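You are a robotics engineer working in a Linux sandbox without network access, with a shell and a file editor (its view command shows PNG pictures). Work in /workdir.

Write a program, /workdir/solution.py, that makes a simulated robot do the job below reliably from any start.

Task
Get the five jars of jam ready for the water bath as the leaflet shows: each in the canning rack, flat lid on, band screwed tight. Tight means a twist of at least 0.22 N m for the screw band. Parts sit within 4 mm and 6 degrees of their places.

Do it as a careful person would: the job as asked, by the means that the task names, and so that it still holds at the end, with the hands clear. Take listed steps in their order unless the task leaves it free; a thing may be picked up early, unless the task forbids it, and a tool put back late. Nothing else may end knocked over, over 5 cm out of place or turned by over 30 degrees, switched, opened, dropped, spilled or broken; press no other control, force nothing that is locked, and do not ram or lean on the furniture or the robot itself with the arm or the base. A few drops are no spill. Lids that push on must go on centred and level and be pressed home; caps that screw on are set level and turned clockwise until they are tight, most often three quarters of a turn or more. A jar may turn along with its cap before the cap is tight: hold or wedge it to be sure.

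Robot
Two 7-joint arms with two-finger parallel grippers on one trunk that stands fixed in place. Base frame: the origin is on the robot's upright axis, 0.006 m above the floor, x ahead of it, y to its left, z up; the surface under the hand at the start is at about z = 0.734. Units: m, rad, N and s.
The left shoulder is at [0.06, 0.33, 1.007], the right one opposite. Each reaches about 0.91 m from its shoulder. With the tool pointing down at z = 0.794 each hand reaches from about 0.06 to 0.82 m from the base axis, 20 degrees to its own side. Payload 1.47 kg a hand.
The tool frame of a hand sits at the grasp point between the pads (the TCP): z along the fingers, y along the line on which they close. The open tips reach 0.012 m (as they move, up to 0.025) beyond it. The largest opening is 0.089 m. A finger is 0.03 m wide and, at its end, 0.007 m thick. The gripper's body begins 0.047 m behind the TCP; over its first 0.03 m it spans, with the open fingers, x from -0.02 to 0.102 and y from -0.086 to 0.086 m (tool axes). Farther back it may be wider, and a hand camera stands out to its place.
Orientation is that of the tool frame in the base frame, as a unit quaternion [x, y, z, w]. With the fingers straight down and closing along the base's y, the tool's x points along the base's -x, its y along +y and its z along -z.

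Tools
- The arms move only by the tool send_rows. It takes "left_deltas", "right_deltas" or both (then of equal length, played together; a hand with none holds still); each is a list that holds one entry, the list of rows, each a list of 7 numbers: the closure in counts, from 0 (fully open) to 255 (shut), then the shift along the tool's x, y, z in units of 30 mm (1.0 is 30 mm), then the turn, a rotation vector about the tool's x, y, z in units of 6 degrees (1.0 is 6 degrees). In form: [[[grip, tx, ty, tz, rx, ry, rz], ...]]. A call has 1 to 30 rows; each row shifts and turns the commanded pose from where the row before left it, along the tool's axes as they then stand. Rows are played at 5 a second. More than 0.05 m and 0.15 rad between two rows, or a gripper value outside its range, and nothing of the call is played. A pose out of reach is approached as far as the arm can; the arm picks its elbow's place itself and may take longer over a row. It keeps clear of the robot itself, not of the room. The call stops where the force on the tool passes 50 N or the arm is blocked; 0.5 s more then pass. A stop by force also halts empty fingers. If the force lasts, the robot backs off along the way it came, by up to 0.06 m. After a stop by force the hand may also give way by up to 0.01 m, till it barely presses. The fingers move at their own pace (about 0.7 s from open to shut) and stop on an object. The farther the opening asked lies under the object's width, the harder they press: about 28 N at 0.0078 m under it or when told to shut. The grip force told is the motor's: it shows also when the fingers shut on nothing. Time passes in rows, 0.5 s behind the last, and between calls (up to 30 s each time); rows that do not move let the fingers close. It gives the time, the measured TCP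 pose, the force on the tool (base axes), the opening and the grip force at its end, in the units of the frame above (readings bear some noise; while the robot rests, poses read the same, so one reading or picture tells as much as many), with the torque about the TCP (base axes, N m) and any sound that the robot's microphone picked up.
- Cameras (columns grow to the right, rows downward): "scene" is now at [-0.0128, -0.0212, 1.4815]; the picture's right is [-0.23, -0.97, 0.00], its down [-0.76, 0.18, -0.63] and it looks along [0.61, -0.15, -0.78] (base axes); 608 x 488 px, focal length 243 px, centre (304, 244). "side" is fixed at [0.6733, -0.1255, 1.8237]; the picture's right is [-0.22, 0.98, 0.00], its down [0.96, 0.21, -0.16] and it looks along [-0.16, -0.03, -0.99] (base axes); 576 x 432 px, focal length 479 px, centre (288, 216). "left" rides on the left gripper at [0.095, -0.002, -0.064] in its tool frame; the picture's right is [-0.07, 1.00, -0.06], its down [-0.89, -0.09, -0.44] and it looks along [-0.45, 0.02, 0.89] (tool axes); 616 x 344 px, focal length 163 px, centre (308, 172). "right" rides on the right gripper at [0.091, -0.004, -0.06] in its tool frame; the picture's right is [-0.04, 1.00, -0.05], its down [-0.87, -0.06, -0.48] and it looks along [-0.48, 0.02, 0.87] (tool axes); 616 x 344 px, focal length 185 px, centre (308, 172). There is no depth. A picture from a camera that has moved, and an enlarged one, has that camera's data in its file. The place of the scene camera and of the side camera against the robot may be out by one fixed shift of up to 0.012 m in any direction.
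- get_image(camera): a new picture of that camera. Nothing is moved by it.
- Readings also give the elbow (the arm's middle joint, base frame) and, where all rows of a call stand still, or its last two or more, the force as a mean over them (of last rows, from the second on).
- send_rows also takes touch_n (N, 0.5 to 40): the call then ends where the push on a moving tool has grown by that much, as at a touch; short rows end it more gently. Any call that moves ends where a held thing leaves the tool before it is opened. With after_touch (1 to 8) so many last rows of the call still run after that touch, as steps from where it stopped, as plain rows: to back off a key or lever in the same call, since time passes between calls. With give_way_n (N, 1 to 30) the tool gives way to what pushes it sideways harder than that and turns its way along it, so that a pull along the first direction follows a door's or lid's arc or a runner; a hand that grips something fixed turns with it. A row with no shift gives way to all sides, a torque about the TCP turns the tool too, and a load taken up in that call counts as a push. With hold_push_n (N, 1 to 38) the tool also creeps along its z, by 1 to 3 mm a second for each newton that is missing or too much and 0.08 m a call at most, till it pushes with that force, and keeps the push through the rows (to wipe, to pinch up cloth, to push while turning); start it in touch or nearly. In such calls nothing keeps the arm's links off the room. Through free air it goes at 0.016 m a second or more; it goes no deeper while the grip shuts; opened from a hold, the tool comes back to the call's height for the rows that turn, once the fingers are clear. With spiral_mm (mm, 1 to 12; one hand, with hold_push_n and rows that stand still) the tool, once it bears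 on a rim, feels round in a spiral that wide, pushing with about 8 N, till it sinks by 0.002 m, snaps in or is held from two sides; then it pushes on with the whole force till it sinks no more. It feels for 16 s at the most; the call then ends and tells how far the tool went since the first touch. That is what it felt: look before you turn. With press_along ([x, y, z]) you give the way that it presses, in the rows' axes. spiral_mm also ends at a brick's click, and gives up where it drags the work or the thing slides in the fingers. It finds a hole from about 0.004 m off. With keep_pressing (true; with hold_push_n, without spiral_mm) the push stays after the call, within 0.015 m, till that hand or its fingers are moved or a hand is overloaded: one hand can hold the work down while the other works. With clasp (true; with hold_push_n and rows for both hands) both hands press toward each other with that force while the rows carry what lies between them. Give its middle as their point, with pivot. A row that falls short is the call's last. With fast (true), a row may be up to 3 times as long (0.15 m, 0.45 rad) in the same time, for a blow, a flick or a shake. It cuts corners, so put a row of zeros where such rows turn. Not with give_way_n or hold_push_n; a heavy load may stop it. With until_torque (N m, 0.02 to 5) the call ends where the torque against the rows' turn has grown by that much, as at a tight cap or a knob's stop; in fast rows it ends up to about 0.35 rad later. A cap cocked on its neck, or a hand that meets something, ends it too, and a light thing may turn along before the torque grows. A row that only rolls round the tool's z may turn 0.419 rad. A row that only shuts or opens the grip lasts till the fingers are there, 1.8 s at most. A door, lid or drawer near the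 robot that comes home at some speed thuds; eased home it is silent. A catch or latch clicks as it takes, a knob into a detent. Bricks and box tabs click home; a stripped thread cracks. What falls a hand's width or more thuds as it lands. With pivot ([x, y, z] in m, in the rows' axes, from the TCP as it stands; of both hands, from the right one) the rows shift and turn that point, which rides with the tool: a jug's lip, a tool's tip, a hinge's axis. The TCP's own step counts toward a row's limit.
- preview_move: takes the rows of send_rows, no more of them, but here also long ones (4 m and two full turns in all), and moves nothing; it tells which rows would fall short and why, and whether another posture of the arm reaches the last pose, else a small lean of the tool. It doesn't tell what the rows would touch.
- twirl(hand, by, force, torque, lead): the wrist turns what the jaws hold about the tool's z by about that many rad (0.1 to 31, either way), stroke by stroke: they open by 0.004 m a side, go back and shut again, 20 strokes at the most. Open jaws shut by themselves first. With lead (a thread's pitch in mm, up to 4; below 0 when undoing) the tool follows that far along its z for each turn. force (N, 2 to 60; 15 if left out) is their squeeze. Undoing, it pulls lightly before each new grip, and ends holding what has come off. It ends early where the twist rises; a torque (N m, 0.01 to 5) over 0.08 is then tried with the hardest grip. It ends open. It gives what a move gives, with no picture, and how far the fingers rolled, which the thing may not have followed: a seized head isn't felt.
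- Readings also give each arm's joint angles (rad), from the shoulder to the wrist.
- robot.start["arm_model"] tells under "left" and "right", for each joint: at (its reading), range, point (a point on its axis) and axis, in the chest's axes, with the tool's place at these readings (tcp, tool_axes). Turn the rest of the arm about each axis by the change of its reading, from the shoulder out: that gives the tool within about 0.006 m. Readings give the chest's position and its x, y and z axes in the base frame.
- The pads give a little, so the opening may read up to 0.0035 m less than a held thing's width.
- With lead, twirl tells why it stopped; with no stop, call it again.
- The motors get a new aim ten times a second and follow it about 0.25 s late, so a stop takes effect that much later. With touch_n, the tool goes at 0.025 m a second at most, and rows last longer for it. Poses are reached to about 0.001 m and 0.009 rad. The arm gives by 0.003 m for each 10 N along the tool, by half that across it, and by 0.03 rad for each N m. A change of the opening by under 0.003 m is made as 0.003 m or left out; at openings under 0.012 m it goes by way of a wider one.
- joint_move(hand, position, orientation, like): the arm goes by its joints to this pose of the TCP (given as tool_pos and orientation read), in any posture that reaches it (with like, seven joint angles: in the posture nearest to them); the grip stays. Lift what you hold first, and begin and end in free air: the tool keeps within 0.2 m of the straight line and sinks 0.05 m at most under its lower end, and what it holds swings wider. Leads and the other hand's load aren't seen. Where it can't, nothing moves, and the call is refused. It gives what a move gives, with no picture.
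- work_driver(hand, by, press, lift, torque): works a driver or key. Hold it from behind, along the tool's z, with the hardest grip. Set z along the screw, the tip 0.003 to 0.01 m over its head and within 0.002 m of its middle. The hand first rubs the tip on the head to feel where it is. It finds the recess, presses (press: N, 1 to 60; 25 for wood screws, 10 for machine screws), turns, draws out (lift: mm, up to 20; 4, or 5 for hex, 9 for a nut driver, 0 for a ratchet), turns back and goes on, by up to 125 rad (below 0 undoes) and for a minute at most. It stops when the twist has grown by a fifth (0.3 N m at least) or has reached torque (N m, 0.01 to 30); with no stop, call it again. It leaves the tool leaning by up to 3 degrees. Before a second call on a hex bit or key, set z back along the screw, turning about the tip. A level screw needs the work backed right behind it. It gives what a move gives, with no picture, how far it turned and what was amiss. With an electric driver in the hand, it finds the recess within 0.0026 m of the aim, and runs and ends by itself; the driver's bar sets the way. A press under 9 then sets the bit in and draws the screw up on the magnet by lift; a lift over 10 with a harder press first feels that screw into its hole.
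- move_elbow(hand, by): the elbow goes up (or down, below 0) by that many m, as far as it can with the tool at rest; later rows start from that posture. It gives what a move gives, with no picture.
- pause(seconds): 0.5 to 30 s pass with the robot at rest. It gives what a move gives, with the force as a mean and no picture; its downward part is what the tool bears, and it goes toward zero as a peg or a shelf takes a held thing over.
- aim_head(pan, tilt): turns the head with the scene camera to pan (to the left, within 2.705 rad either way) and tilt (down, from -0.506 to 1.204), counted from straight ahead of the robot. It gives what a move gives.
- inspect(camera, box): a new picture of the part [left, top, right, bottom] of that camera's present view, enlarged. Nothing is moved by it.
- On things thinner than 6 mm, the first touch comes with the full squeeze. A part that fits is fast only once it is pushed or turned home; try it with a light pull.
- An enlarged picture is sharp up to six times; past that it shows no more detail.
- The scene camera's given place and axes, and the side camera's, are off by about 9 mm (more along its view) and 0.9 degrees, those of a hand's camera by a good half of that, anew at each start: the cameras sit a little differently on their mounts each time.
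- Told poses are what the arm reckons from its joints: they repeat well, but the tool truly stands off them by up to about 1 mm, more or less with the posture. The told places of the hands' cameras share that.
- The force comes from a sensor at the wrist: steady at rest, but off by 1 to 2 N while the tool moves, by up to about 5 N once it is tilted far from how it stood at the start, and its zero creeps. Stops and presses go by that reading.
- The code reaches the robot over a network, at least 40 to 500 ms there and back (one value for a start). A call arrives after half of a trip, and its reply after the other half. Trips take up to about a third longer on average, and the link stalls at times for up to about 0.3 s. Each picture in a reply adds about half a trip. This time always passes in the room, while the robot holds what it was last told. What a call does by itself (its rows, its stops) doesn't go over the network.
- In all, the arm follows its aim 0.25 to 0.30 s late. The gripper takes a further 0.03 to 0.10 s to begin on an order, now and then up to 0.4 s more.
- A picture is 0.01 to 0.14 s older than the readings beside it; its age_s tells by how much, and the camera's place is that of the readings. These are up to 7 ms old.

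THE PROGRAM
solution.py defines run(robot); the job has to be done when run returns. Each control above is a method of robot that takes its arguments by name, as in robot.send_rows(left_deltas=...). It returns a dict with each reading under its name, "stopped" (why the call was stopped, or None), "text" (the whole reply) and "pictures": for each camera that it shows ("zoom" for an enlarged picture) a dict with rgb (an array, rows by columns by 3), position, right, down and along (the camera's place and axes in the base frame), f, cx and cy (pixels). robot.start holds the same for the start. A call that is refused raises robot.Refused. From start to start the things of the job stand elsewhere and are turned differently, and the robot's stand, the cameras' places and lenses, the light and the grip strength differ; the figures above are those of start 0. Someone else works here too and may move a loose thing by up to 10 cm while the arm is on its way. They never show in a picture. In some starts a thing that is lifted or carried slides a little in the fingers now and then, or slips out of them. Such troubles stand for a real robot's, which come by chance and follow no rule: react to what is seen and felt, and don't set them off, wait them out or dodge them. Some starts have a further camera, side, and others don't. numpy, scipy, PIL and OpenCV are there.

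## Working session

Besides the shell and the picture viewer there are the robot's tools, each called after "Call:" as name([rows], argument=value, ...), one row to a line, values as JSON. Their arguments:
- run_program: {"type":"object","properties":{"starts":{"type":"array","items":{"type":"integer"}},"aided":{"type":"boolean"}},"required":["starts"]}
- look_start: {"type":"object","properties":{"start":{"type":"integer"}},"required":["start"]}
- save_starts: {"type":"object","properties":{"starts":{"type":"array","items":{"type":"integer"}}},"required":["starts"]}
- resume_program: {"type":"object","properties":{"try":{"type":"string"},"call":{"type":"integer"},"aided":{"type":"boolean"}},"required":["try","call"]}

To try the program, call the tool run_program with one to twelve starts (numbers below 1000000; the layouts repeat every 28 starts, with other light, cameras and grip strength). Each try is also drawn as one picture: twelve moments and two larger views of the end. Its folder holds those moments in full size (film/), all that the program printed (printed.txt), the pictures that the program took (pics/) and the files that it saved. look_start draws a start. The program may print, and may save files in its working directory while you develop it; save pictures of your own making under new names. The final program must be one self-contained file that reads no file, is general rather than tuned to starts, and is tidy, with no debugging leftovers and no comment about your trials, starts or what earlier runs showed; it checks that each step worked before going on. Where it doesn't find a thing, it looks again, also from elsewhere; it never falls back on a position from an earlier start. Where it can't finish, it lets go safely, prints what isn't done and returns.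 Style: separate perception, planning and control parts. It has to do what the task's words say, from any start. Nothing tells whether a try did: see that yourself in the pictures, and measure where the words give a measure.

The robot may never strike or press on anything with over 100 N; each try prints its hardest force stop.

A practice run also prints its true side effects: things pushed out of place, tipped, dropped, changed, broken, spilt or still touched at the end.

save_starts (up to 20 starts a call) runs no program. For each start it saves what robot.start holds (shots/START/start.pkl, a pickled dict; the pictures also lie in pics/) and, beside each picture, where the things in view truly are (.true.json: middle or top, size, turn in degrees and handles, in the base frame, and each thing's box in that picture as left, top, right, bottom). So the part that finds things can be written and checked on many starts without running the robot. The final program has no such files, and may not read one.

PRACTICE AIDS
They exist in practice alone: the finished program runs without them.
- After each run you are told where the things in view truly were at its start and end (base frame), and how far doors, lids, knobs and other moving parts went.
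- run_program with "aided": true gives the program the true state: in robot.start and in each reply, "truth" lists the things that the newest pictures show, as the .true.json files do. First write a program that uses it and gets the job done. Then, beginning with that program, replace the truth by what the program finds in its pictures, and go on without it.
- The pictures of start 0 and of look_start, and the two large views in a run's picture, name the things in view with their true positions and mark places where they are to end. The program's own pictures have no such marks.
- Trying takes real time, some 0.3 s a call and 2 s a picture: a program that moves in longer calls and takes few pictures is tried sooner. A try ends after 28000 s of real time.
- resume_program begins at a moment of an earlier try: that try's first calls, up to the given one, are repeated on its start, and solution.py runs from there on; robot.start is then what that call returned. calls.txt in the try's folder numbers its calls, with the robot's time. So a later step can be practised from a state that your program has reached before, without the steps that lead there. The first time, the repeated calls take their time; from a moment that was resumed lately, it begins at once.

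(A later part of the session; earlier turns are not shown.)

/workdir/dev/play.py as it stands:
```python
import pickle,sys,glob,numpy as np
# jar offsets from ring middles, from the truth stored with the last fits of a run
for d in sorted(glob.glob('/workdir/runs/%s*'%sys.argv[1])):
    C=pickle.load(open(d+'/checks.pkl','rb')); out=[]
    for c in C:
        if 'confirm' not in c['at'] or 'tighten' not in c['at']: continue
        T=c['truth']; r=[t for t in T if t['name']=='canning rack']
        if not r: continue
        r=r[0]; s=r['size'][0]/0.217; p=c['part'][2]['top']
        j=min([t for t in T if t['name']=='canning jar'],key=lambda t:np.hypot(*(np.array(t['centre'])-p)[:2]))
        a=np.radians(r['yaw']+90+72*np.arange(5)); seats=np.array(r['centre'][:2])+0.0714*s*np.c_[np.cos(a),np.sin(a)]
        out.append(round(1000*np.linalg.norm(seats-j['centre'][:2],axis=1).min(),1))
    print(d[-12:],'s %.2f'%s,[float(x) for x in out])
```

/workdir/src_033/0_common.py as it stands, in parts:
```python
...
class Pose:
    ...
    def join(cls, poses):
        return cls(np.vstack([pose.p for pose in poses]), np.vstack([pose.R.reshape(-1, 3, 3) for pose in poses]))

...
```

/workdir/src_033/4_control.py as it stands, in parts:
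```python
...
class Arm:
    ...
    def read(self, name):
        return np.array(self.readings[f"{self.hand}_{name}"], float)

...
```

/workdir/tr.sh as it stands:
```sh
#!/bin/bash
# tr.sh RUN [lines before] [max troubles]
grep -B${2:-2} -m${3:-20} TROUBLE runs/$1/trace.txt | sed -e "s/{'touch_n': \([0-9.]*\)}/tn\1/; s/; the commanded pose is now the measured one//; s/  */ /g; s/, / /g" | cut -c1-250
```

Call:
run_program(starts=[28,30,32,33,34,35,36,38,39,40,42,43], aided=true)

```text
start 28: the program ran to its end; ended at 2771 s after 1789 calls; force stops 0; side effects: none; picture: runs/034_start28/film.png
truly, at the start (base frame, m): canning rack middle [0.596, -0.201, 0.76], turned -87.0 degrees; canning jar middle [0.786, 0.159, 0.77], turned 74.0 degrees; flat lid middle [0.641, -0.407, 0.756], turned -82.0 degrees; canning jar middle [0.629, 0.003, 0.774], turned -155.0 degrees; flat lid middle [0.636, -0.496, 0.756], turned 123.0 degrees; canning jar middle [0.6, 0.114, 0.774], turned -48.0 degrees; flat lid middle [0.541, -0.405, 0.756], turned -88.0 degrees; canning jar middle [0.715, 0.101, 0.774], turned 56.0 degrees; flat lid middle [0.538, -0.497, 0.756], turned -112.0 degrees; canning jar middle [0.444, -0.095, 0.766], turned -56.0 degrees; flat lid middle [0.451, -0.412, 0.756], turned -119.0 degrees; screw band middle [0.659, 0.22, 0.749], turned 131.0 degrees; screw band middle [0.523, 0.208, 0.749], turned 38.0 degrees; screw band middle [0.484, 0.085, 0.747], turned 79.0 degrees; screw band middle [0.555, -0.604, 0.749], turned 20.0 degrees; screw band middle [0.425, -0.568, 0.749], turned 88.0 degrees
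truly, at the end (base frame, m): canning rack middle [0.598, -0.184, 0.76], turned -91.0 degrees; canning jar middle [0.54, -0.225, 0.773], turned 59.0 degrees; flat lid middle [0.62, -0.251, 0.804], turned -84.0 degrees; canning jar middle [0.621, -0.116, 0.773], turned 24.0 degrees; flat lid middle [0.54, -0.141, 0.804], turned 175.0 degrees; canning jar middle [0.619, -0.252, 0.773], turned -89.0 degrees; flat lid middle [0.671, -0.185, 0.804], turned -36.0 degrees; canning jar middle [0.539, -0.141, 0.773], turned 39.0 degrees; flat lid middle [0.54, -0.225, 0.804], turned -57.0 degrees; canning jar middle [0.67, -0.185, 0.773], turned -43.0 degrees; flat lid middle [0.621, -0.117, 0.804], turned 100.0 degrees; screw band middle [0.539, -0.141, 0.801], turned -102.0 degrees; screw band middle [0.621, -0.116, 0.801], turned 173.0 degrees; screw band middle [0.67, -0.185, 0.801], turned 149.0 degrees; screw band middle [0.619, -0.252, 0.801], turned -16.0 degrees; screw band middle [0.54, -0.225, 0.801], turned -101.0 degrees
Trouble: the jar isn't where it should be
Ring 1 is ready; its band bore 0.43, 0.32, 0.39, 0.35 N m.
Ring 2 is ready; its band bore 0.48, 0.40, 0.38, 0.44 N m.
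Ring 3 is ready; its band bore 0.49, 0.39, 0.34, 0.43 N m.
Ring 4 is ready; its band bore 0.44, 0.35, 0.43, 0.37 N m.
Ring 5 is ready; its band bore 0.44, 0.32, 0.43, 0.34 N m.
calls 1789 real 7262

start 30: the program ran to its end; ended at 2701 s after 1785 calls; force stops 0; side effects: none; picture: runs/034_start30/film.png
truly, at the start (base frame, m): canning rack middle [0.611, -0.031, 0.773], turned -90.0 degrees; canning jar middle [0.705, 0.394, 0.787], turned 95.0 degrees; flat lid middle [0.663, -0.22, 0.768], turned 108.0 degrees; canning jar middle [0.625, 0.138, 0.779], turned -36.0 degrees; flat lid middle [0.655, -0.307, 0.768], turned -83.0 degrees; canning jar middle [0.587, 0.313, 0.787], turned 141.0 degrees; flat lid middle [0.572, -0.212, 0.768], turned 101.0 degrees; canning jar middle [0.455, 0.078, 0.779], turned -90.0 degrees; flat lid middle [0.554, -0.298, 0.768], turned 86.0 degrees; canning jar middle [0.442, -0.102, 0.779], turned -10.0 degrees; flat lid middle [0.475, -0.197, 0.768], turned -85.0 degrees; screw band middle [0.703, 0.52, 0.754], turned 33.0 degrees; screw band middle [0.455, 0.206, 0.76], turned -53.0 degrees; screw band middle [0.808, 0.312, 0.754], turned 30.0 degrees; screw band middle [0.514, -0.376, 0.762], turned 101.0 degrees; screw band middle [0.442, -0.33, 0.762], turned 46.0 degrees
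truly, at the end (base frame, m): canning rack middle [0.615, -0.029, 0.773], turned -91.0 degrees; canning jar middle [0.639, 0.037, 0.786], turned 177.0 degrees; flat lid middle [0.639, 0.037, 0.817], turned -121.0 degrees; canning jar middle [0.561, 0.013, 0.786], turned 132.0 degrees; flat lid middle [0.686, -0.03, 0.817], turned -13.0 degrees; canning jar middle [0.558, -0.069, 0.786], turned -154.0 degrees; flat lid middle [0.562, 0.013, 0.817], turned -57.0 degrees; canning jar middle [0.634, -0.097, 0.786], turned 67.0 degrees; flat lid middle [0.634, -0.098, 0.817], turned -79.0 degrees; canning jar middle [0.685, -0.031, 0.786], turned 43.0 degrees; flat lid middle [0.557, -0.069, 0.817], turned 27.0 degrees; screw band middle [0.561, 0.013, 0.813], turned 13.0 degrees; screw band middle [0.639, 0.037, 0.813], turned 160.0 degrees; screw band middle [0.685, -0.031, 0.813], turned 86.0 degrees; screw band middle [0.558, -0.069, 0.813], turned 17.0 degrees; screw band middle [0.634, -0.097, 0.813], turned -117.0 degrees
Trouble: the band isn't where it should be
Ring 1 is ready; its band bore 0.37, 0.38, 0.35, 0.35 N m.
Ring 2 is ready; its band bore 0.33, 0.40, 0.43, 0.35 N m.
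Ring 3 is ready; its band bore 0.32, 0.37, 0.39, 0.47 N m.
Ring 4 is ready; its band bore 0.31, 0.34, 0.36, 0.36 N m.
Ring 5 is ready; its band bore 0.27, 0.34, 0.32, 0.38 N m.
calls 1785 real 7446

start 32: the program ran to its end; ended at 2647 s after 1755 calls; force stops 0; side effects: none; picture: runs/034_start32/film.png
truly, at the start (base frame, m): canning rack middle [0.547, -0.2, 0.764], turned -85.0 degrees; canning jar middle [0.664, 0.177, 0.778], turned -30.0 degrees; flat lid middle [0.594, -0.391, 0.76], turned -135.0 degrees; canning jar middle [0.394, -0.086, 0.769], turned -59.0 degrees; flat lid middle [0.577, -0.485, 0.76], turned 85.0 degrees; canning jar middle [0.533, 0.13, 0.778], turned 179.0 degrees; flat lid middle [0.508, -0.373, 0.76], turned 90.0 degrees; canning jar middle [0.413, 0.024, 0.778], turned -112.0 degrees; flat lid middle [0.483, -0.462, 0.76], turned -88.0 degrees; canning jar middle [0.61, 0.348, 0.769], turned 89.0 degrees; flat lid middle [0.407, -0.354, 0.76], turned 43.0 degrees; screw band middle [0.63, 0.087, 0.754], turned -57.0 degrees; screw band middle [0.428, 0.262, 0.754], turned -9.0 degrees; screw band middle [0.397, 0.137, 0.754], turned 14.0 degrees; screw band middle [0.355, -0.493, 0.754], turned 50.0 degrees; screw band middle [0.356, -0.226, 0.746], turned -171.0 degrees
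truly, at the end (base frame, m): canning rack middle [0.548, -0.196, 0.764], turned -89.0 degrees; canning jar middle [0.494, -0.157, 0.776], turned 100.0 degrees; flat lid middle [0.615, -0.194, 0.806], turned 31.0 degrees; canning jar middle [0.615, -0.193, 0.776], turned 67.0 degrees; flat lid middle [0.494, -0.158, 0.806], turned -70.0 degrees; canning jar middle [0.494, -0.236, 0.776], turned -30.0 degrees; flat lid middle [0.567, -0.131, 0.806], turned -48.0 degrees; canning jar middle [0.569, -0.258, 0.776], turned -34.0 degrees; flat lid middle [0.494, -0.237, 0.806], turned 125.0 degrees; canning jar middle [0.568, -0.131, 0.776], turned -168.0 degrees; flat lid middle [0.57, -0.259, 0.806], turned 170.0 degrees; screw band middle [0.568, -0.131, 0.802], turned -76.0 degrees; screw band middle [0.494, -0.157, 0.802], turned -33.0 degrees; screw band middle [0.615, -0.193, 0.802], turned -130.0 degrees; screw band middle [0.569, -0.258, 0.802], turned -139.0 degrees; screw band middle [0.494, -0.236, 0.802], turned 85.0 degrees
Trouble: the band isn't where it should be
Trouble: the band isn't where it should be
Ring 1 is ready; its band bore 0.33, 0.35, 0.40, 0.40 N m.
Ring 2 is ready; its band bore 0.37, 0.42, 0.43, 0.53 N m.
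Ring 3 is ready; its band bore 0.40, 0.39, 0.35, 0.46 N m.
Ring 4 is ready; its band bore 0.42, 0.44, 0.48, 0.26 N m.
Ring 5 is ready; its band bore 0.40, 0.37, 0.40, 0.45 N m.
calls 1755 real 7319

start 33: the program ran to its end; ended at 2873 s after 1747 calls; force stops 0; side effects: none; picture: runs/034_start33/film.png
truly, at the start (base frame, m): canning rack middle [0.576, -0.107, 0.773], turned -103.0 degrees; canning jar middle [0.676, 0.09, 0.788], turned 98.0 degrees; flat lid middle [0.609, -0.316, 0.767], turned -115.0 degrees; canning jar middle [0.418, -0.055, 0.78], turned 93.0 degrees; flat lid middle [0.597, -0.402, 0.767], turned -98.0 degrees; canning jar middle [0.552, 0.189, 0.788], turned -110.0 degrees; flat lid middle [0.514, -0.307, 0.767], turned 92.0 degrees; canning jar middle [0.565, 0.098, 0.788], turned -93.0 degrees; flat lid middle [0.501, -0.4, 0.767], turned 67.0 degrees; canning jar middle [0.43, 0.106, 0.788], turned -89.0 degrees; flat lid middle [0.417, -0.309, 0.767], turned 55.0 degrees; screw band middle [0.511, 0.303, 0.76], turned 71.0 degrees; screw band middle [0.677, 0.321, 0.758], turned 20.0 degrees; screw band middle [0.456, 0.196, 0.76], turned -3.0 degrees; screw band middle [0.53, -0.541, 0.758], turned -150.0 degrees; screw band middle [0.342, -0.298, 0.753], turned 174.0 degrees
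truly, at the end (base frame, m): canning rack middle [0.586, -0.097, 0.773], turned -105.0 degrees; canning jar middle [0.514, -0.125, 0.787], turned 126.0 degrees; flat lid middle [0.592, -0.177, 0.822], turned -50.0 degrees; canning jar middle [0.629, -0.032, 0.787], turned -118.0 degrees; flat lid middle [0.663, -0.119, 0.822], turned 30.0 degrees; canning jar middle [0.537, -0.037, 0.787], turned 6.0 degrees; flat lid middle [0.514, -0.126, 0.822], turned 159.0 degrees; canning jar middle [0.592, -0.176, 0.787], turned -97.0 degrees; flat lid middle [0.538, -0.037, 0.822], turned -137.0 degrees; canning jar middle [0.662, -0.118, 0.787], turned -22.0 degrees; flat lid middle [0.63, -0.031, 0.822], turned -127.0 degrees; screw band middle [0.537, -0.037, 0.818], turned -117.0 degrees; screw band middle [0.629, -0.032, 0.818], turned -18.0 degrees; screw band middle [0.514, -0.125, 0.818], turned 174.0 degrees; screw band middle [0.592, -0.176, 0.818], turned -90.0 degrees; screw band middle [0.662, -0.118, 0.818], turned 19.0 degrees
Ring 1 is ready; its band bore 0.49, 0.39, 0.38, 0.47 N m.
Ring 2 is ready; its band bore 0.44, 0.47, 0.45, 0.56 N m.
Ring 3 is ready; its band bore 0.40, 0.50, 0.41, 0.52 N m.
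Ring 4 is ready; its band bore 0.45, 0.49, 0.50, 0.52 N m.
Ring 5 is ready; its band bore 0.51, 0.54, 0.38, 0.53 N m.
calls 1747 real 7651

start 34: the program ran to its end; ended at 2854 s after 1813 calls; force stops 0; side effects: none; picture: runs/034_start34/film.png
truly, at the start (base frame, m): canning rack middle [0.643, -0.006, 0.776], turned -95.0 degrees; canning jar middle [0.75, 0.283, 0.783], turned 80.0 degrees; flat lid middle [0.727, -0.214, 0.77], turned -82.0 degrees; canning jar middle [0.659, 0.222, 0.791], turned 109.0 degrees; flat lid middle [0.732, -0.302, 0.77], turned -79.0 degrees; canning jar middle [0.569, 0.314, 0.791], turned -136.0 degrees; flat lid middle [0.641, -0.222, 0.77], turned 107.0 degrees; canning jar middle [0.479, 0.085, 0.783], turned 174.0 degrees; flat lid middle [0.643, -0.317, 0.77], turned 88.0 degrees; canning jar middle [0.465, -0.061, 0.783], turned -60.0 degrees; flat lid middle [0.553, -0.23, 0.77], turned -69.0 degrees; screw band middle [0.565, 0.201, 0.764], turned 160.0 degrees; screw band middle [0.439, 0.302, 0.764], turned -128.0 degrees; screw band middle [0.556, 0.508, 0.756], turned -9.0 degrees; screw band middle [0.621, -0.457, 0.761], turned -6.0 degrees; screw band middle [0.725, -0.387, 0.764], turned -1.0 degrees
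truly, at the end (base frame, m): canning rack middle [0.647, -0.008, 0.776], turned -96.0 degrees; canning jar middle [0.723, -0.017, 0.79], turned 166.0 degrees; flat lid middle [0.677, 0.061, 0.825], turned 60.0 degrees; canning jar middle [0.579, -0.047, 0.79], turned 165.0 degrees; flat lid middle [0.724, -0.017, 0.825], turned 7.0 degrees; canning jar middle [0.589, 0.043, 0.79], turned -63.0 degrees; flat lid middle [0.589, 0.043, 0.825], turned -118.0 degrees; canning jar middle [0.663, -0.085, 0.79], turned -128.0 degrees; flat lid middle [0.579, -0.048, 0.825], turned -157.0 degrees; canning jar middle [0.678, 0.061, 0.79], turned 112.0 degrees; flat lid middle [0.662, -0.085, 0.825], turned 26.0 degrees; screw band middle [0.579, -0.047, 0.821], turned -8.0 degrees; screw band middle [0.589, 0.043, 0.821], turned 69.0 degrees; screw band middle [0.678, 0.061, 0.821], turned -106.0 degrees; screw band middle [0.723, -0.017, 0.821], turned 156.0 degrees; screw band middle [0.663, -0.085, 0.821], turned 125.0 degrees
Trouble: the jar isn't where it should be
Ring 1 is ready; its band bore 0.40, 0.39, 0.35, 0.42 N m.
Ring 2 is ready; its band bore 0.35, 0.35, 0.36, 0.38 N m.
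Ring 3 is ready; its band bore 0.32, 0.41, 0.41, 0.42 N m.
Ring 4 is ready; its band bore 0.47, 0.42, 0.40, 0.44 N m.
Ring 5 is ready; its band bore 0.37, 0.42, 0.44, 0.53 N m.
calls 1812 real 7476

start 35: the program ran to its end; ended at 3335 s after 2020 calls; force stops 0; side effects: none; picture: runs/034_start35/film.png
truly, at the start (base frame, m): canning rack middle [0.565, 0.06, 0.76], turned -71.0 degrees; canning jar middle [0.578, 0.578, 0.766], turned -117.0 degrees; flat lid middle [0.615, -0.191, 0.752], turned -106.0 degrees; canning jar middle [0.408, 0.009, 0.766], turned 80.0 degrees; flat lid middle [0.617, -0.274, 0.752], turned 95.0 degrees; canning jar middle [0.557, 0.339, 0.774], turned 44.0 degrees; flat lid middle [0.524, -0.193, 0.752], turned -80.0 degrees; canning jar middle [0.524, 0.226, 0.774], turned 162.0 degrees; flat lid middle [0.521, -0.283, 0.752], turned -87.0 degrees; canning jar middle [0.447, 0.292, 0.774], turned -125.0 degrees; flat lid middle [0.425, -0.192, 0.752], turned -108.0 degrees; screw band middle [0.575, 0.487, 0.744], turned -80.0 degrees; screw band middle [0.656, 0.286, 0.747], turned 39.0 degrees; screw band middle [0.389, 0.162, 0.739], turned 101.0 degrees; screw band middle [0.589, -0.393, 0.746], turned -90.0 degrees; screw band middle [0.409, -0.306, 0.746], turned 57.0 degrees
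truly, at the end (base frame, m): canning rack middle [0.573, 0.062, 0.76], turned -72.0 degrees; canning jar middle [0.645, 0.086, 0.773], turned 45.0 degrees; flat lid middle [0.499, 0.087, 0.808], turned 133.0 degrees; canning jar middle [0.616, -0.002, 0.773], turned -25.0 degrees; flat lid middle [0.615, -0.002, 0.808], turned 13.0 degrees; canning jar middle [0.5, 0.086, 0.773], turned -136.0 degrees; flat lid middle [0.528, -0.001, 0.808], turned 174.0 degrees; canning jar middle [0.527, 0.0, 0.773], turned 17.0 degrees; flat lid middle [0.573, 0.137, 0.808], turned 178.0 degrees; canning jar middle [0.573, 0.137, 0.773], turned 97.0 degrees; flat lid middle [0.645, 0.085, 0.808], turned 133.0 degrees; screw band middle [0.573, 0.137, 0.804], turned -22.0 degrees; screw band middle [0.5, 0.086, 0.804], turned -94.0 degrees; screw band middle [0.645, 0.086, 0.804], turned 118.0 degrees; screw band middle [0.616, -0.002, 0.804], turned -145.0 degrees; screw band middle [0.527, 0.0, 0.804], turned -13.0 degrees
Ring 1 is ready; its band bore 0.24, 0.37, 0.14, 0.34, 0.37, 0.24, 0.27 N m.
Ring 2 is ready; its band bore 0.19, 0.39, 0.36, 0.28, 0.31 N m.
Ring 3 is ready; its band bore 0.25, 0.28, 0.34, 0.44 N m.
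Ring 4 is ready; its band bore 0.21, 0.32, 0.42, 0.33, 0.33 N m.
Ring 5 is ready; its band bore 0.42, 0.31, 0.29, 0.35 N m.
calls 2020 real 9122

start 36: the program ran to its end; ended at 2964 s after 1698 calls; force stops 0; side effects: none; picture: runs/034_start36/film.png
truly, at the start (base frame, m): canning rack middle [0.46, 0.067, 0.763], turned -91.0 degrees; canning jar middle [0.372, 0.485, 0.778], turned 76.0 degrees; flat lid middle [0.519, -0.115, 0.758], turned 120.0 degrees; canning jar middle [0.69, 0.375, 0.77], turned 109.0 degrees; flat lid middle [0.536, -0.207, 0.758], turned 94.0 degrees; canning jar middle [0.437, 0.412, 0.778], turned 155.0 degrees; flat lid middle [0.429, -0.124, 0.758], turned 97.0 degrees; canning jar middle [0.42, 0.338, 0.778], turned -126.0 degrees; flat lid middle [0.439, -0.219, 0.758], turned -90.0 degrees; canning jar middle [0.284, 0.067, 0.77], turned 55.0 degrees; flat lid middle [0.337, -0.139, 0.758], turned -64.0 degrees; screw band middle [0.295, 0.179, 0.743], turned -178.0 degrees; screw band middle [0.306, 0.448, 0.752], turned -108.0 degrees; screw band middle [0.517, 0.518, 0.752], turned 141.0 degrees; screw band middle [0.574, -0.271, 0.752], turned -82.0 degrees; screw band middle [0.536, -0.408, 0.743], turned -23.0 degrees
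truly, at the end (base frame, m): canning rack middle [0.463, 0.054, 0.763], turned -93.0 degrees; canning jar middle [0.403, 0.099, 0.777], turned -148.0 degrees; flat lid middle [0.488, 0.121, 0.81], turned -27.0 degrees; canning jar middle [0.489, 0.122, 0.777], turned -87.0 degrees; flat lid middle [0.536, 0.049, 0.81], turned -42.0 degrees; canning jar middle [0.484, -0.017, 0.777], turned -112.0 degrees; flat lid middle [0.399, 0.012, 0.81], turned -84.0 degrees; canning jar middle [0.399, 0.012, 0.777], turned -6.0 degrees; flat lid middle [0.403, 0.099, 0.81], turned 136.0 degrees; canning jar middle [0.536, 0.049, 0.777], turned -119.0 degrees; flat lid middle [0.485, -0.017, 0.81], turned 80.0 degrees; screw band middle [0.536, 0.049, 0.806], turned 51.0 degrees; screw band middle [0.403, 0.099, 0.806], turned 162.0 degrees; screw band middle [0.489, 0.122, 0.806], turned 131.0 degrees; screw band middle [0.484, -0.017, 0.806], turned 105.0 degrees; screw band middle [0.399, 0.012, 0.806], turned -178.0 degrees
Ring 1 is ready; its band bore 0.28, 0.40, 0.37, 0.44 N m.
Ring 2 is ready; its band bore 0.37, 0.41, 0.32, 0.40 N m.
Ring 3 is ready; its band bore 0.36, 0.36, 0.36, 0.40 N m.
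Ring 4 is ready; its band bore 0.39, 0.33, 0.42, 0.47 N m.
Ring 5 is ready; its band bore 0.37, 0.42, 0.37, 0.39 N m.
calls 1698 real 7826

start 38: the program ran to its end; ended at 2798 s after 1740 calls; force stops 0; side effects: none; picture: runs/034_start38/film.png
truly, at the start (base frame, m): canning rack middle [0.619, -0.079, 0.761], turned -99.0 degrees; canning jar middle [0.804, 0.26, 0.767], turned 131.0 degrees; flat lid middle [0.694, -0.298, 0.755], turned -94.0 degrees; canning jar middle [0.425, 0.102, 0.775], turned -167.0 degrees; flat lid middle [0.694, -0.378, 0.755], turned 103.0 degrees; canning jar middle [0.531, 0.218, 0.775], turned -97.0 degrees; flat lid middle [0.597, -0.299, 0.755], turned -65.0 degrees; canning jar middle [0.618, 0.118, 0.775], turned -8.0 degrees; flat lid middle [0.603, -0.383, 0.755], turned -74.0 degrees; canning jar middle [0.439, -0.003, 0.767], turned 119.0 degrees; flat lid middle [0.508, -0.3, 0.755], turned -93.0 degrees; screw band middle [0.504, 0.369, 0.742], turned -140.0 degrees; screw band middle [0.439, 0.335, 0.748], turned 123.0 degrees; screw band middle [0.401, 0.198, 0.747], turned -152.0 degrees; screw band middle [0.572, -0.5, 0.75], turned 13.0 degrees; screw band middle [0.461, -0.146, 0.742], turned -54.0 degrees
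truly, at the end (base frame, m): canning rack middle [0.624, -0.07, 0.761], turned -99.0 degrees; canning jar middle [0.657, -0.008, 0.774], turned -74.0 degrees; flat lid middle [0.658, -0.008, 0.805], turned 108.0 degrees; canning jar middle [0.695, -0.082, 0.774], turned -123.0 degrees; flat lid middle [0.695, -0.082, 0.805], turned -162.0 degrees; canning jar middle [0.575, -0.02, 0.774], turned -31.0 degrees; flat lid middle [0.635, -0.139, 0.805], turned -11.0 degrees; canning jar middle [0.56, -0.103, 0.774], turned 130.0 degrees; flat lid middle [0.574, -0.02, 0.805], turned 63.0 degrees; canning jar middle [0.635, -0.139, 0.774], turned 139.0 degrees; flat lid middle [0.56, -0.104, 0.805], turned 84.0 degrees; screw band middle [0.575, -0.02, 0.801], turned 72.0 degrees; screw band middle [0.657, -0.008, 0.801], turned -158.0 degrees; screw band middle [0.635, -0.139, 0.801], turned -13.0 degrees; screw band middle [0.695, -0.082, 0.801], turned -42.0 degrees; screw band middle [0.56, -0.103, 0.801], turned 125.0 degrees
Trouble: the jar isn't where it should be
Ring 1 is ready; its band bore 0.32, 0.34, 0.37, 0.33 N m.
Ring 2 is ready; its band bore 0.38, 0.38, 0.31, 0.37 N m.
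Ring 3 is ready; its band bore 0.34, 0.41, 0.41, 0.37 N m.
Ring 4 is ready; its band bore 0.34, 0.37, 0.42, 0.41 N m.
Ring 5 is ready; its band bore 0.34, 0.33, 0.42, 0.35 N m.
calls 1740 real 7652

start 39: the program ran to its end; ended at 2644 s after 1767 calls; force stops 0; side effects: none; picture: runs/034_start39/film.png
truly, at the start (base frame, m): canning rack middle [0.624, 0.038, 0.775], turned -94.0 degrees; canning jar middle [0.728, 0.339, 0.785], turned -132.0 degrees; flat lid middle [0.692, -0.175, 0.769], turned -71.0 degrees; canning jar middle [0.457, 0.023, 0.781], turned -63.0 degrees; flat lid middle [0.702, -0.257, 0.769], turned -82.0 degrees; canning jar middle [0.575, 0.343, 0.789], turned -62.0 degrees; flat lid middle [0.604, -0.181, 0.769], turned -74.0 degrees; canning jar middle [0.496, 0.197, 0.785], turned -96.0 degrees; flat lid middle [0.612, -0.27, 0.769], turned 96.0 degrees; canning jar middle [0.412, 0.142, 0.781], turned -54.0 degrees; flat lid middle [0.518, -0.179, 0.769], turned -126.0 degrees; screw band middle [0.617, 0.211, 0.758], turned -145.0 degrees; screw band middle [0.424, 0.313, 0.759], turned -31.0 degrees; screw band middle [0.648, 0.482, 0.762], turned -100.0 degrees; screw band middle [0.629, -0.414, 0.759], turned -72.0 degrees; screw band middle [0.486, -0.275, 0.763], turned -174.0 degrees
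truly, at the end (base frame, m): canning rack middle [0.626, 0.035, 0.775], turned -97.0 degrees; canning jar middle [0.703, 0.025, 0.788], turned -175.0 degrees; flat lid middle [0.703, 0.024, 0.822], turned -96.0 degrees; canning jar middle [0.641, -0.04, 0.788], turned 43.0 degrees; flat lid middle [0.56, -0.003, 0.822], turned 51.0 degrees; canning jar middle [0.56, -0.002, 0.788], turned 3.0 degrees; flat lid middle [0.573, 0.087, 0.822], turned 55.0 degrees; canning jar middle [0.573, 0.087, 0.788], turned 17.0 degrees; flat lid middle [0.641, -0.041, 0.822], turned -131.0 degrees; canning jar middle [0.661, 0.104, 0.788], turned 83.0 degrees; flat lid middle [0.661, 0.105, 0.822], turned 32.0 degrees; screw band middle [0.703, 0.025, 0.818], turned -77.0 degrees; screw band middle [0.661, 0.104, 0.818], turned 133.0 degrees; screw band middle [0.573, 0.087, 0.818], turned 153.0 degrees; screw band middle [0.641, -0.04, 0.818], turned 60.0 degrees; screw band middle [0.56, -0.002, 0.818], turned 1.0 degrees
Ring 1 is ready; its band bore 0.29, 0.28, 0.30, 0.37 N m.
Ring 2 is ready; its band bore 0.32, 0.35, 0.32, 0.38 N m.
Ring 3 is ready; its band bore 0.32, 0.40, 0.34, 0.46 N m.
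Ring 4 is ready; its band bore 0.34, 0.40, 0.39, 0.30 N m.
Ring 5 is ready; its band bore 0.31, 0.35, 0.41, 0.32 N m.
calls 1767 real 7101

start 40: the program ran to its end; ended at 3708 s after 1597 calls; force stops 0; side effects: none; picture: runs/034_start40/film.png
truly, at the start (base frame, m): canning rack middle [0.508, -0.208, 0.76], turned -82.0 degrees; canning jar middle [0.524, 0.015, 0.774], turned 85.0 degrees; flat lid middle [0.549, -0.407, 0.754], turned -93.0 degrees; canning jar middle [0.427, 0.047, 0.774], turned 107.0 degrees; flat lid middle [0.559, -0.49, 0.754], turned 92.0 degrees; canning jar middle [0.516, 0.143, 0.774], turned 50.0 degrees; flat lid middle [0.458, -0.408, 0.754], turned -81.0 degrees; canning jar middle [0.591, 0.212, 0.774], turned -82.0 degrees; flat lid middle [0.46, -0.499, 0.754], turned 103.0 degrees; canning jar middle [0.379, -0.117, 0.765], turned -41.0 degrees; flat lid middle [0.367, -0.414, 0.754], turned -100.0 degrees; screw band middle [0.352, 0.144, 0.74], turned -25.0 degrees; screw band middle [0.493, 0.26, 0.749], turned 33.0 degrees; screw band middle [0.624, -0.029, 0.746], turned -175.0 degrees; screw band middle [0.565, -0.575, 0.748], turned 56.0 degrees; screw band middle [0.364, -0.611, 0.748], turned -8.0 degrees
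truly, at the end (base frame, m): canning rack middle [0.512, -0.195, 0.76], turned -84.0 degrees; canning jar middle [0.543, -0.258, 0.772], turned -138.0 degrees; flat lid middle [0.529, -0.124, 0.804], turned 143.0 degrees; canning jar middle [0.461, -0.243, 0.772], turned -108.0 degrees; flat lid middle [0.585, -0.186, 0.804], turned -45.0 degrees; canning jar middle [0.528, -0.124, 0.772], turned -121.0 degrees; flat lid middle [0.543, -0.258, 0.804], turned 102.0 degrees; canning jar middle [0.909, 0.362, 0.76], turned 52.0 degrees; flat lid middle [0.46, -0.499, 0.754], turned 103.0 degrees; canning jar middle [0.584, -0.186, 0.772], turned 133.0 degrees; flat lid middle [0.462, -0.244, 0.804], turned 105.0 degrees; screw band middle [0.584, -0.186, 0.8], turned -23.0 degrees; screw band middle [0.493, 0.26, 0.749], turned 33.0 degrees; screw band middle [0.461, -0.243, 0.8], turned 89.0 degrees; screw band middle [0.543, -0.258, 0.8], turned -64.0 degrees; screw band middle [0.528, -0.124, 0.8], turned -7.0 degrees
Trouble: stopped (left hand): the held thing left the tool; the commanded pose is now the measured one
Trouble: the jar isn't where it was
Trouble: no further jar is to be found
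Trouble: no further jar is to be found
Trouble: no further jar is to be found
Trouble: no further jar is to be found
Trouble: no further jar is to be found
Trouble: the jar isn't where it should be
Trouble: no further jar is to be found
Ring 1 is ready; its band bore 0.33, 0.38, 0.40, 0.38 N m.
Ring 2 is ready; its band bore 0.38, 0.34, 0.44, 0.31 N m.
Not done: ring 3 lacks its jar, lid, band.
Ring 4 is ready; its band bore 0.35, 0.37, 0.38, 0.32 N m.
Ring 5 is ready; its band bore 0.38, 0.33, 0.36, 0.33 N m.
calls 1597 real 8024

start 42: the program ran to its end; ended at 3242 s after 1732 calls; force stops 0; side effects: none; picture: runs/034_start42/film.png
truly, at the start (base frame, m): canning rack middle [0.573, -0.069, 0.765], turned -109.0 degrees; canning jar middle [0.72, 0.222, 0.779], turned 22.0 degrees; flat lid middle [0.605, -0.265, 0.759], turned 98.0 degrees; canning jar middle [0.425, 0.058, 0.771], turned -61.0 degrees; flat lid middle [0.598, -0.34, 0.759], turned 79.0 degrees; canning jar middle [0.58, 0.27, 0.779], turned -139.0 degrees; flat lid middle [0.518, -0.251, 0.759], turned 118.0 degrees; canning jar middle [0.633, 0.145, 0.779], turned -29.0 degrees; flat lid middle [0.513, -0.337, 0.759], turned -118.0 degrees; canning jar middle [0.435, 0.185, 0.779], turned -57.0 degrees; flat lid middle [0.428, -0.254, 0.759], turned -61.0 degrees; screw band middle [0.656, 0.357, 0.752], turned 76.0 degrees; screw band middle [0.511, 0.463, 0.744], turned -179.0 degrees; screw band middle [0.451, 0.277, 0.752], turned 28.0 degrees; screw band middle [0.54, -0.48, 0.75], turned -94.0 degrees; screw band middle [0.414, -0.093, 0.744], turned 134.0 degrees
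truly, at the end (base frame, m): canning rack middle [0.581, -0.066, 0.765], turned -110.0 degrees; canning jar middle [0.628, -0.009, 0.778], turned 132.0 degrees; flat lid middle [0.505, -0.088, 0.812], turned -109.0 degrees; canning jar middle [0.65, -0.095, 0.778], turned 2.0 degrees; flat lid middle [0.629, -0.009, 0.812], turned -122.0 degrees; canning jar middle [0.539, -0.004, 0.778], turned -59.0 degrees; flat lid middle [0.54, -0.004, 0.812], turned -114.0 degrees; canning jar middle [0.506, -0.088, 0.778], turned 75.0 degrees; flat lid middle [0.65, -0.095, 0.812], turned -4.0 degrees; canning jar middle [0.576, -0.142, 0.778], turned -13.0 degrees; flat lid middle [0.576, -0.143, 0.812], turned 32.0 degrees; screw band middle [0.506, -0.088, 0.808], turned -98.0 degrees; screw band middle [0.539, -0.004, 0.808], turned 29.0 degrees; screw band middle [0.628, -0.009, 0.808], turned -104.0 degrees; screw band middle [0.576, -0.142, 0.808], turned -21.0 degrees; screw band middle [0.65, -0.095, 0.808], turned 127.0 degrees
Ring 1 is ready; its band bore 0.35, 0.38, 0.42, 0.45 N m.
Ring 2 is ready; its band bore 0.41, 0.45, 0.39, 0.44 N m.
Ring 3 is ready; its band bore 0.33, 0.41, 0.41, 0.43 N m.
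Ring 4 is ready; its band bore 0.36, 0.40, 0.47, 0.56 N m.
Ring 5 is ready; its band bore 0.40, 0.40, 0.38, 0.40 N m.
calls 1732 real 8690

start 43: the program ran to its end; ended at 3133 s after 1886 calls; force stops 0; side effects: none; picture: runs/034_start43/film.png
truly, at the start (base frame, m): canning rack middle [0.63, 0.044, 0.776], turned -97.0 degrees; canning jar middle [0.777, 0.384, 0.787], turned -25.0 degrees; flat lid middle [0.674, -0.171, 0.769], turned -69.0 degrees; canning jar middle [0.595, 0.226, 0.786], turned 126.0 degrees; flat lid middle [0.679, -0.262, 0.769], turned -86.0 degrees; canning jar middle [0.617, 0.398, 0.79], turned 157.0 degrees; flat lid middle [0.572, -0.179, 0.769], turned -81.0 degrees; canning jar middle [0.458, 0.12, 0.782], turned -117.0 degrees; flat lid middle [0.584, -0.261, 0.769], turned 97.0 degrees; canning jar middle [0.535, 0.246, 0.79], turned 35.0 degrees; flat lid middle [0.478, -0.179, 0.769], turned -83.0 degrees; screw band middle [0.608, 0.522, 0.763], turned 37.0 degrees; screw band middle [0.46, 0.403, 0.763], turned 156.0 degrees; screw band middle [0.697, 0.307, 0.763], turned 21.0 degrees; screw band middle [0.431, -0.322, 0.76], turned 113.0 degrees; screw band middle [0.459, -0.036, 0.755], turned 49.0 degrees
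truly, at the end (base frame, m): canning rack middle [0.633, 0.035, 0.776], turned -100.0 degrees; canning jar middle [0.711, 0.022, 0.79], turned -65.0 degrees; flat lid middle [0.562, 0.001, 0.825], turned -22.0 degrees; canning jar middle [0.58, 0.093, 0.79], turned 158.0 degrees; flat lid middle [0.643, -0.041, 0.825], turned -44.0 degrees; canning jar middle [0.67, 0.106, 0.79], turned 169.0 degrees; flat lid middle [0.71, 0.022, 0.825], turned -63.0 degrees; canning jar middle [0.644, -0.042, 0.79], turned -155.0 degrees; flat lid middle [0.581, 0.093, 0.825], turned 169.0 degrees; canning jar middle [0.563, 0.001, 0.79], turned 45.0 degrees; flat lid middle [0.67, 0.105, 0.825], turned -13.0 degrees; screw band middle [0.711, 0.022, 0.82], turned 60.0 degrees; screw band middle [0.563, 0.001, 0.82], turned 26.0 degrees; screw band middle [0.58, 0.093, 0.82], turned -67.0 degrees; screw band middle [0.644, -0.042, 0.82], turned 109.0 degrees; screw band middle [0.67, 0.106, 0.82], turned 123.0 degrees
Ring 1 is ready; its band bore 0.23, 0.39, 0.34, 0.47, 0.41 N m.
Ring 2 is ready; its band bore 0.30, 0.38, 0.39, 0.48 N m.
Ring 3 is ready; its band bore 0.45, 0.43, 0.39, 0.52 N m.
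Ring 4 is ready; its band bore 0.45, 0.45, 0.44, 0.52 N m.
Ring 5 is ready; its band bore 0.38, 0.42, 0.26, 0.45 N m.
calls 1886 real 8021
```

```bash
cd /workdir; cat > dev/rels.py <<'E'
import glob,re,sys,numpy as np
for d in sorted(glob.glob(f'/workdir/runs/{sys.argv[1]}_*')):
    R={}; T=open(d+'/trace.txt').read()
    for l in T.splitlines():
        m=re.match(r'   X ring (\d)',l)
        if m: R.setdefault(m[1],[]).append((re.findall(r' r (\S+) \|',l) or ['?'])[-1])
    F=[np.linalg.norm([float(x) for x in m.split(',')]) for m in re.findall(r'F \[([^\]]*)\]',T)]
    print(d[-8:],' | '.join(' '.join(v) for v in R.values()),'  maxF %.0f'%max(F),set(re.findall(r"\('[a-z_ ]*sound[^)]*\)|\('heard[^)]*\)",T)) or '')
E
python dev/rels.py 034; python dev/play.py 034; ./tr.sh 034_start40 7 2
```

```text
_start28 5 5 7 7 | 1 7 8 8 | 10 10 10 12 | 6 8 8 9 | 7 7 8 8   maxF 37 
_start30 8 8 8 10 | 7 8 9 10 | 7 8 9 9 | 8 8 9 9 | 5 6 7 8   maxF 37 
_start32 15 17 18 19 | 29 29 31 31 | 24 25 26 27 | 17 18 ? 20 22 | 7 7 12 15   maxF 40 
_start33 7 9 13 15 | 6 7 8 8 | 3 8 11 14 | 9 9 10 11 | 7 8 9 9   maxF 39 
_start34 5 6 7 8 | 6 8 8 9 | 2 6 7 9 | 6 7 13 14 | 1 0 1 2   maxF 38 
_start35 19 20 22 22 21 21 22 | 1 6 6 7 5 | 1 6 7 7 | 6 7 7 7 8 | 6 6 6 5   maxF 38 
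_start36 8 9 10 10 | 14 16 17 17 | 11 12 13 13 | 8 9 9 10 | 7 8 8 9   maxF 39 
_start38 5 6 6 7 | 7 8 8 9 | 9 9 11 11 | 8 8 9 11 | 8 9 9 10   maxF 38 
_start39 5 5 6 7 | 0 6 7 7 | 7 7 10 12 | 6 7 8 9 | 6 7 8 9   maxF 37 
_start40 1 7 7 8 | 0 0 0 1 | 8 7 8 8 | -1 6 8 8   maxF 36 {"('heard', 'thud')"}
_start42 7 7 8 9 | 8 10 10 11 | 9 10 10 10 | 12 14 16 18 | 7 9 9 10   maxF 37 
_start43 5 6 7 8 7 | 6 6 7 8 | 9 9 10 13 | 7 8 9 10 | 4 5 6 7   maxF 38 
#154 t254 l pick>settle>move 2 [0.5922 0.2118 0.8449] F [0.2 -0.5 0.3] T [0.08 0.03 0.0] R [ 0.3 -0.7] o 0.072 0.0 q [ 0.2 0.4 0. 1.9 -0. 0.8 -0.6] 
#155 t258 l pick>feel 17 tn3.0 [0.5916 0.2109 0.7948] F [0.2 -0.4 0.1] T [0.07 0.03 0.0] R [-0.1 -0.3] o 0.072 0.0 q [ 0.2 0.5 0. 1.9 -0. 0.7 -0.6] 
 #156 fit pick>check>look jar [591.7 212. 804.1] moved [-0. 0.4 -0.6] tilt 0.6 score 0.58 jar | ERR [ 0.9 -0.3 -2. ] tilt 0 yaw -82 jar -82.0
#157 t260 l pick>grip 1 [0.5919 0.2111 0.7953] F [-0.5 -0.5 0.0] T [0.1 -0.07 0.0] R [ 0. -0.3] o 0.0543 20.7 q [ 0.2 0.5 0. 1.9 -0. 0.7 -0.6] 
#158 t262 l pick>rise>move 9 [0.5921 0.2116 0.9031] F [0.3 -0.7 -1.5] T [0.1 0.04 0.0] R [-0. -0.1] o 0.0543 20.8 q [ 0.2 0.3 0. 1.8 -0. 1. -0.6] 
 #159 fit bring>check_held>check>look jar [591.8 212.2 911.8] moved [ 0.2 0.1 -0.1] tilt 0.5 score 0.60 jar | ERR [ 0.6 0. -1.3] tilt 0 yaw -82 jar -82.0
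#160 t264 l bring>travel>go joint_move [0.5462 -0.0232 0.905] F [0.5 -2.3 -1.3] T [0.31 0.12 0.04] R [-0.1 0.6] o 0.0 16.8 q [ 0.6 0.5 0. 1.5 0. 1.1 -0.7] STOP:stopped (left hand): the held thing left the tool [('heard' 'thud')]
!! TROUBLE #160 stopped (left hand): the held thing left the tool
--
== POINT 162 traced_survey ('jar',) real 382
 #163 rack [ 507.5 -207.2 740.2] moved [ 1. -0.8 0. ] dyaw -0.3 s 0.994 | ERR [-0.5 0.8 0.3] 0.0
 survey [('band' 0.353 0.139 2 0.88) ('band' 0.624 -0.032 10 0.83) ('band' 0.496 0.256 1 0.76) ('lid' 0.547 -0.404 1 0.91) ('lid' 0.46 -0.495 1 0.91) ('lid' 0.557 -0.486 1 0.9) ('lid' 0.457 -0.405 1 0.9) ('lid' 0.368 -0.41 1 0.9) ('band' 0.366 -0.607
== POINT 169 serve_next ('jar',) real 503
#170 t317 r pick>grip 1 [0.33 -0.3794 1.1203] F [-0.1 0.5 -0.2] T [-0.09 -0.02 0.01] R [0. 0.] o 0.0724 0.0 q [-0.2 -0.7 -0. 2.2 -0. 1.6 -0.7] 
#171 t320 r pick>locate>travel>go joint_move [0.4477 -0.1165 0.9032] F [0.0 0.2 -0.2] T [-0.03 -0.01 -0.01] R [-8.8 21.1] o 0.0724 0.0 q [ 0.6 -0.1 -0. 2.5 -0.6 0.6 -0.7] 
 #172 fit pick>locate jar [477.9 -87.8 846.8] moved [ 32.1 32.6 -18.6] tilt 19.4 score 0.32 jar | ERR [-39.6 36.7 44.5] tilt 0 yaw 30 jar 30.0
!! TROUBLE #172 the jar isn't where it wasTraceback (most recent call last):
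  File "/workdir/dev/play.py", line 13, in <module>
    print(d[-12:],'s %.2f'%s,[float(x) for x in out])
                           ^
NameError: name 's' is not defined
```

```bash
cd /workdir && grep "X ring 4" runs/034_start34/trace.txt | cut -c1-190;  grep "X ring 1" runs/034_start40/trace.txt | cut -c1-190; grep -h "X ring [013] k [01]" runs/034_start32/trace.txt | cut -c1-220; for s in 34 40; do echo $s; grep " screw>swing\|fit release>confirm>look band" runs/034_start$s/trace.txt | sed -e "s/{'hold_push_n': 6.0}//; s/  */ /g; s/, / /g; s/ R \[.*//; s/moved.*ERR/ERR/" | cut -c1-170 | grep -B1 "fit" | grep -v "^--"; done
```

```text
   X ring 4 k 0 N 32 plain T 21 39 36 r 0 | push T 50 44 32 r 0 | wedge T 27 25 28 r 0 | plain T 26 23 38 r 1 | off [-1.2 -0.2] slid 4.1
   X ring 4 k 1 N 32 plain T 16 39 35 r 0 | push T 52 47 49 r 1 | wedge T 38 38 36 r 1 | plain T 42 43 32 r 0 | off [-0.9  0.5] slid -3.7
   X ring 4 k 2 N 32 plain T 43 45 12 r 1 | push T 28 31 43 r 1 | wedge T 27 27 35 r 1 | plain T 37 28 37 r 1 | off [-0.3 -0.7] slid -0.8
   X ring 4 k 3 N 32 plain T 47 27 46 r 1 | push T 45 39 23 r 1 | wedge T 60 49 41 r 1 | plain T 53 51 52 r 2 | off [-1.5  2.2] slid 2.4
   X ring 1 k 0 N 32 plain T 25 16 40 r -1 | push T 35 25 25 r -1 | wedge T 40 33 21 r 0 | plain T 37 38 38 r 0 | off [-3.9 -0.1] slid 3.3
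   X ring 1 k 1 N 32 plain T 33 18 42 r 0 | push T 28 24 33 r 0 | wedge T 33 28 22 r 0 | plain T 38 32 19 r 0 | off [-2.3 -0.2] slid -1.7
   X ring 1 k 2 N 32 plain T 35 39 40 r 0 | push T 23 15 44 r 0 | wedge T 28 29 20 r 0 | plain T 37 43 46 r 0 | off [-1.4 -1.8] slid -1.5
   X ring 1 k 3 N 32 plain T 30 14 39 r 1 | push T 34 22 31 r 1 | wedge T 32 27 29 r 0 | plain T 37 25 25 r 1 | off [-4.   0.4] slid 3.0
   X ring 0 k 0 N 28 plain T  0 32 35 r 9 | push T 29 29 23 r 9 | wedge T 18 27 33 r 9 | plain T 18 22 27 r 15 | off [-2.4 -0.6] slid 0.9
   X ring 0 k 1 N 28 plain T 34 35 35 r 15 | push T 44 38 40 r 17 | wedge T 32 33 35 r 16 | plain T 18 36 35 r 17 | off [1.8 0.6] slid -3.2
   X ring 1 k 0 N 32 plain T 13 10  3 r 16 | plain T 17 36 24 r 26 | push T 40 47 45 r 28 | wedge T 17 22 40 r 29 | plain T 36 30 47 r 29 | off [-1.5 -0.8] slid 2.7
   X ring 1 k 1 N 32 plain T 45 39 41 r 29 | push T 27 43 45 r 29 | wedge T 31 20 33 r 29 | plain T 40 41 44 r 29 | off [-1.5 -0.9] slid -2.3
   X ring 3 k 0 N 30 plain T 13 17 22 r 14 | push T 29 32 35 r 16 | wedge T 38 35 28 r 17 | plain T 41 37 43 r 17 | off [-1.7 -0.2] slid -0.2
   X ring 3 k 1 N 30 plain T 35 33 35 r 17 | push T 11 40 37 r 17 | wedge T 39 45 47 r 17 | plain T 39 44 44 r 18 | off [1.3 1.2] slid -3.0
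34
#373 t627 l screw>swing 1 [0.5776 -0.0473 0.833] F [-0.6 1.4 5.3] T [0.1 0.18 0.1]
 #376 fit release>confirm>look band [578.3 -47. 826. ] ERR [ 0.2 1.1 -3. ] tilt 0 yaw -178 jar -19.0
#414 t710 l screw>swing 1 [0.5869 0.0456 0.8326] F [-3.3 3.4 6.8] T [0.07 0.42 0.07]
 #417 fit release>confirm>look band [586.7 45.2 826.3] ERR [ 0.7 1.1 -2.7] tilt 0 yaw -110 jar 110.0
#458 t796 r screw>swing 3 [0.6623 -0.0831 0.8331] F [0.1 0.7 6.1] T [0.04 0.13 0.05]
 #461 fit release>confirm>look band [662.6 -83.6 825.6] ERR [ 0.5 -0.6 -3.4] tilt 0 yaw -67 jar 37.0
#531 t924 r screw>swing 14 [0.7155 -0.0101 0.8313] F [-3.6 -2.2 6.0] T [-0.07 0.04 0.04]
 #534 fit release>confirm>look band [724.2 -12.1 826.7] ERR [ 2. -0.9 -2.2] tilt 0 yaw 5 jar 10.0
#574 t1010 l screw>swing 23 [0.6755 0.0674 0.8317] F [0.4 -0.8 5.4] T [-0.13 0.17 0.04]
 #577 fit release>confirm>look band [676.3 67.2 825.8] ERR [ 0.3 1.2 -3.1] tilt 0 yaw 93 jar -57.0
40
#508 t2108 r screw>swing 2 [0.5789 -0.1977 0.8155] F [-0.3 -1.1 6.8] T [-0.09 0.09 0.03]
 #511 fit release>confirm>look band [ 579.2 -196.4 807.6] ERR [ 0.1 -1.4 -0.7] tilt 0 yaw 120 jar -92.0
#551 t2193 r screw>swing 8 [0.5193 -0.1362 0.8157] F [-1.1 -1.2 5.6] T [-0.04 0.01 0.04]
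 #554 fit release>confirm>look band [ 519.4 -135.4 807.3] ERR [-0.6 -0.4 -1. ] tilt 0 yaw 69 jar -47.0
#591 t2274 r screw>swing 8 [0.4556 -0.256 0.8144] F [-0.1 -1.3 4.2] T [-0.04 -0.04 0.03]
 #594 fit release>confirm>look band [ 455.5 -255.9 807.2] ERR [-1.6 -0.9 -1.1] tilt 0 yaw -152 jar 4.0
#632 t2356 r screw>swing 5 [0.5392 -0.2703 0.8154] F [-1.0 -0.4 4.9] T [0.01 -0.04 0.02]
 #635 fit release>confirm>look band [ 539.3 -270.6 807.4] ERR [-0.8 -0.6 -0.9] tilt 0 yaw 83 jar 1.0
```

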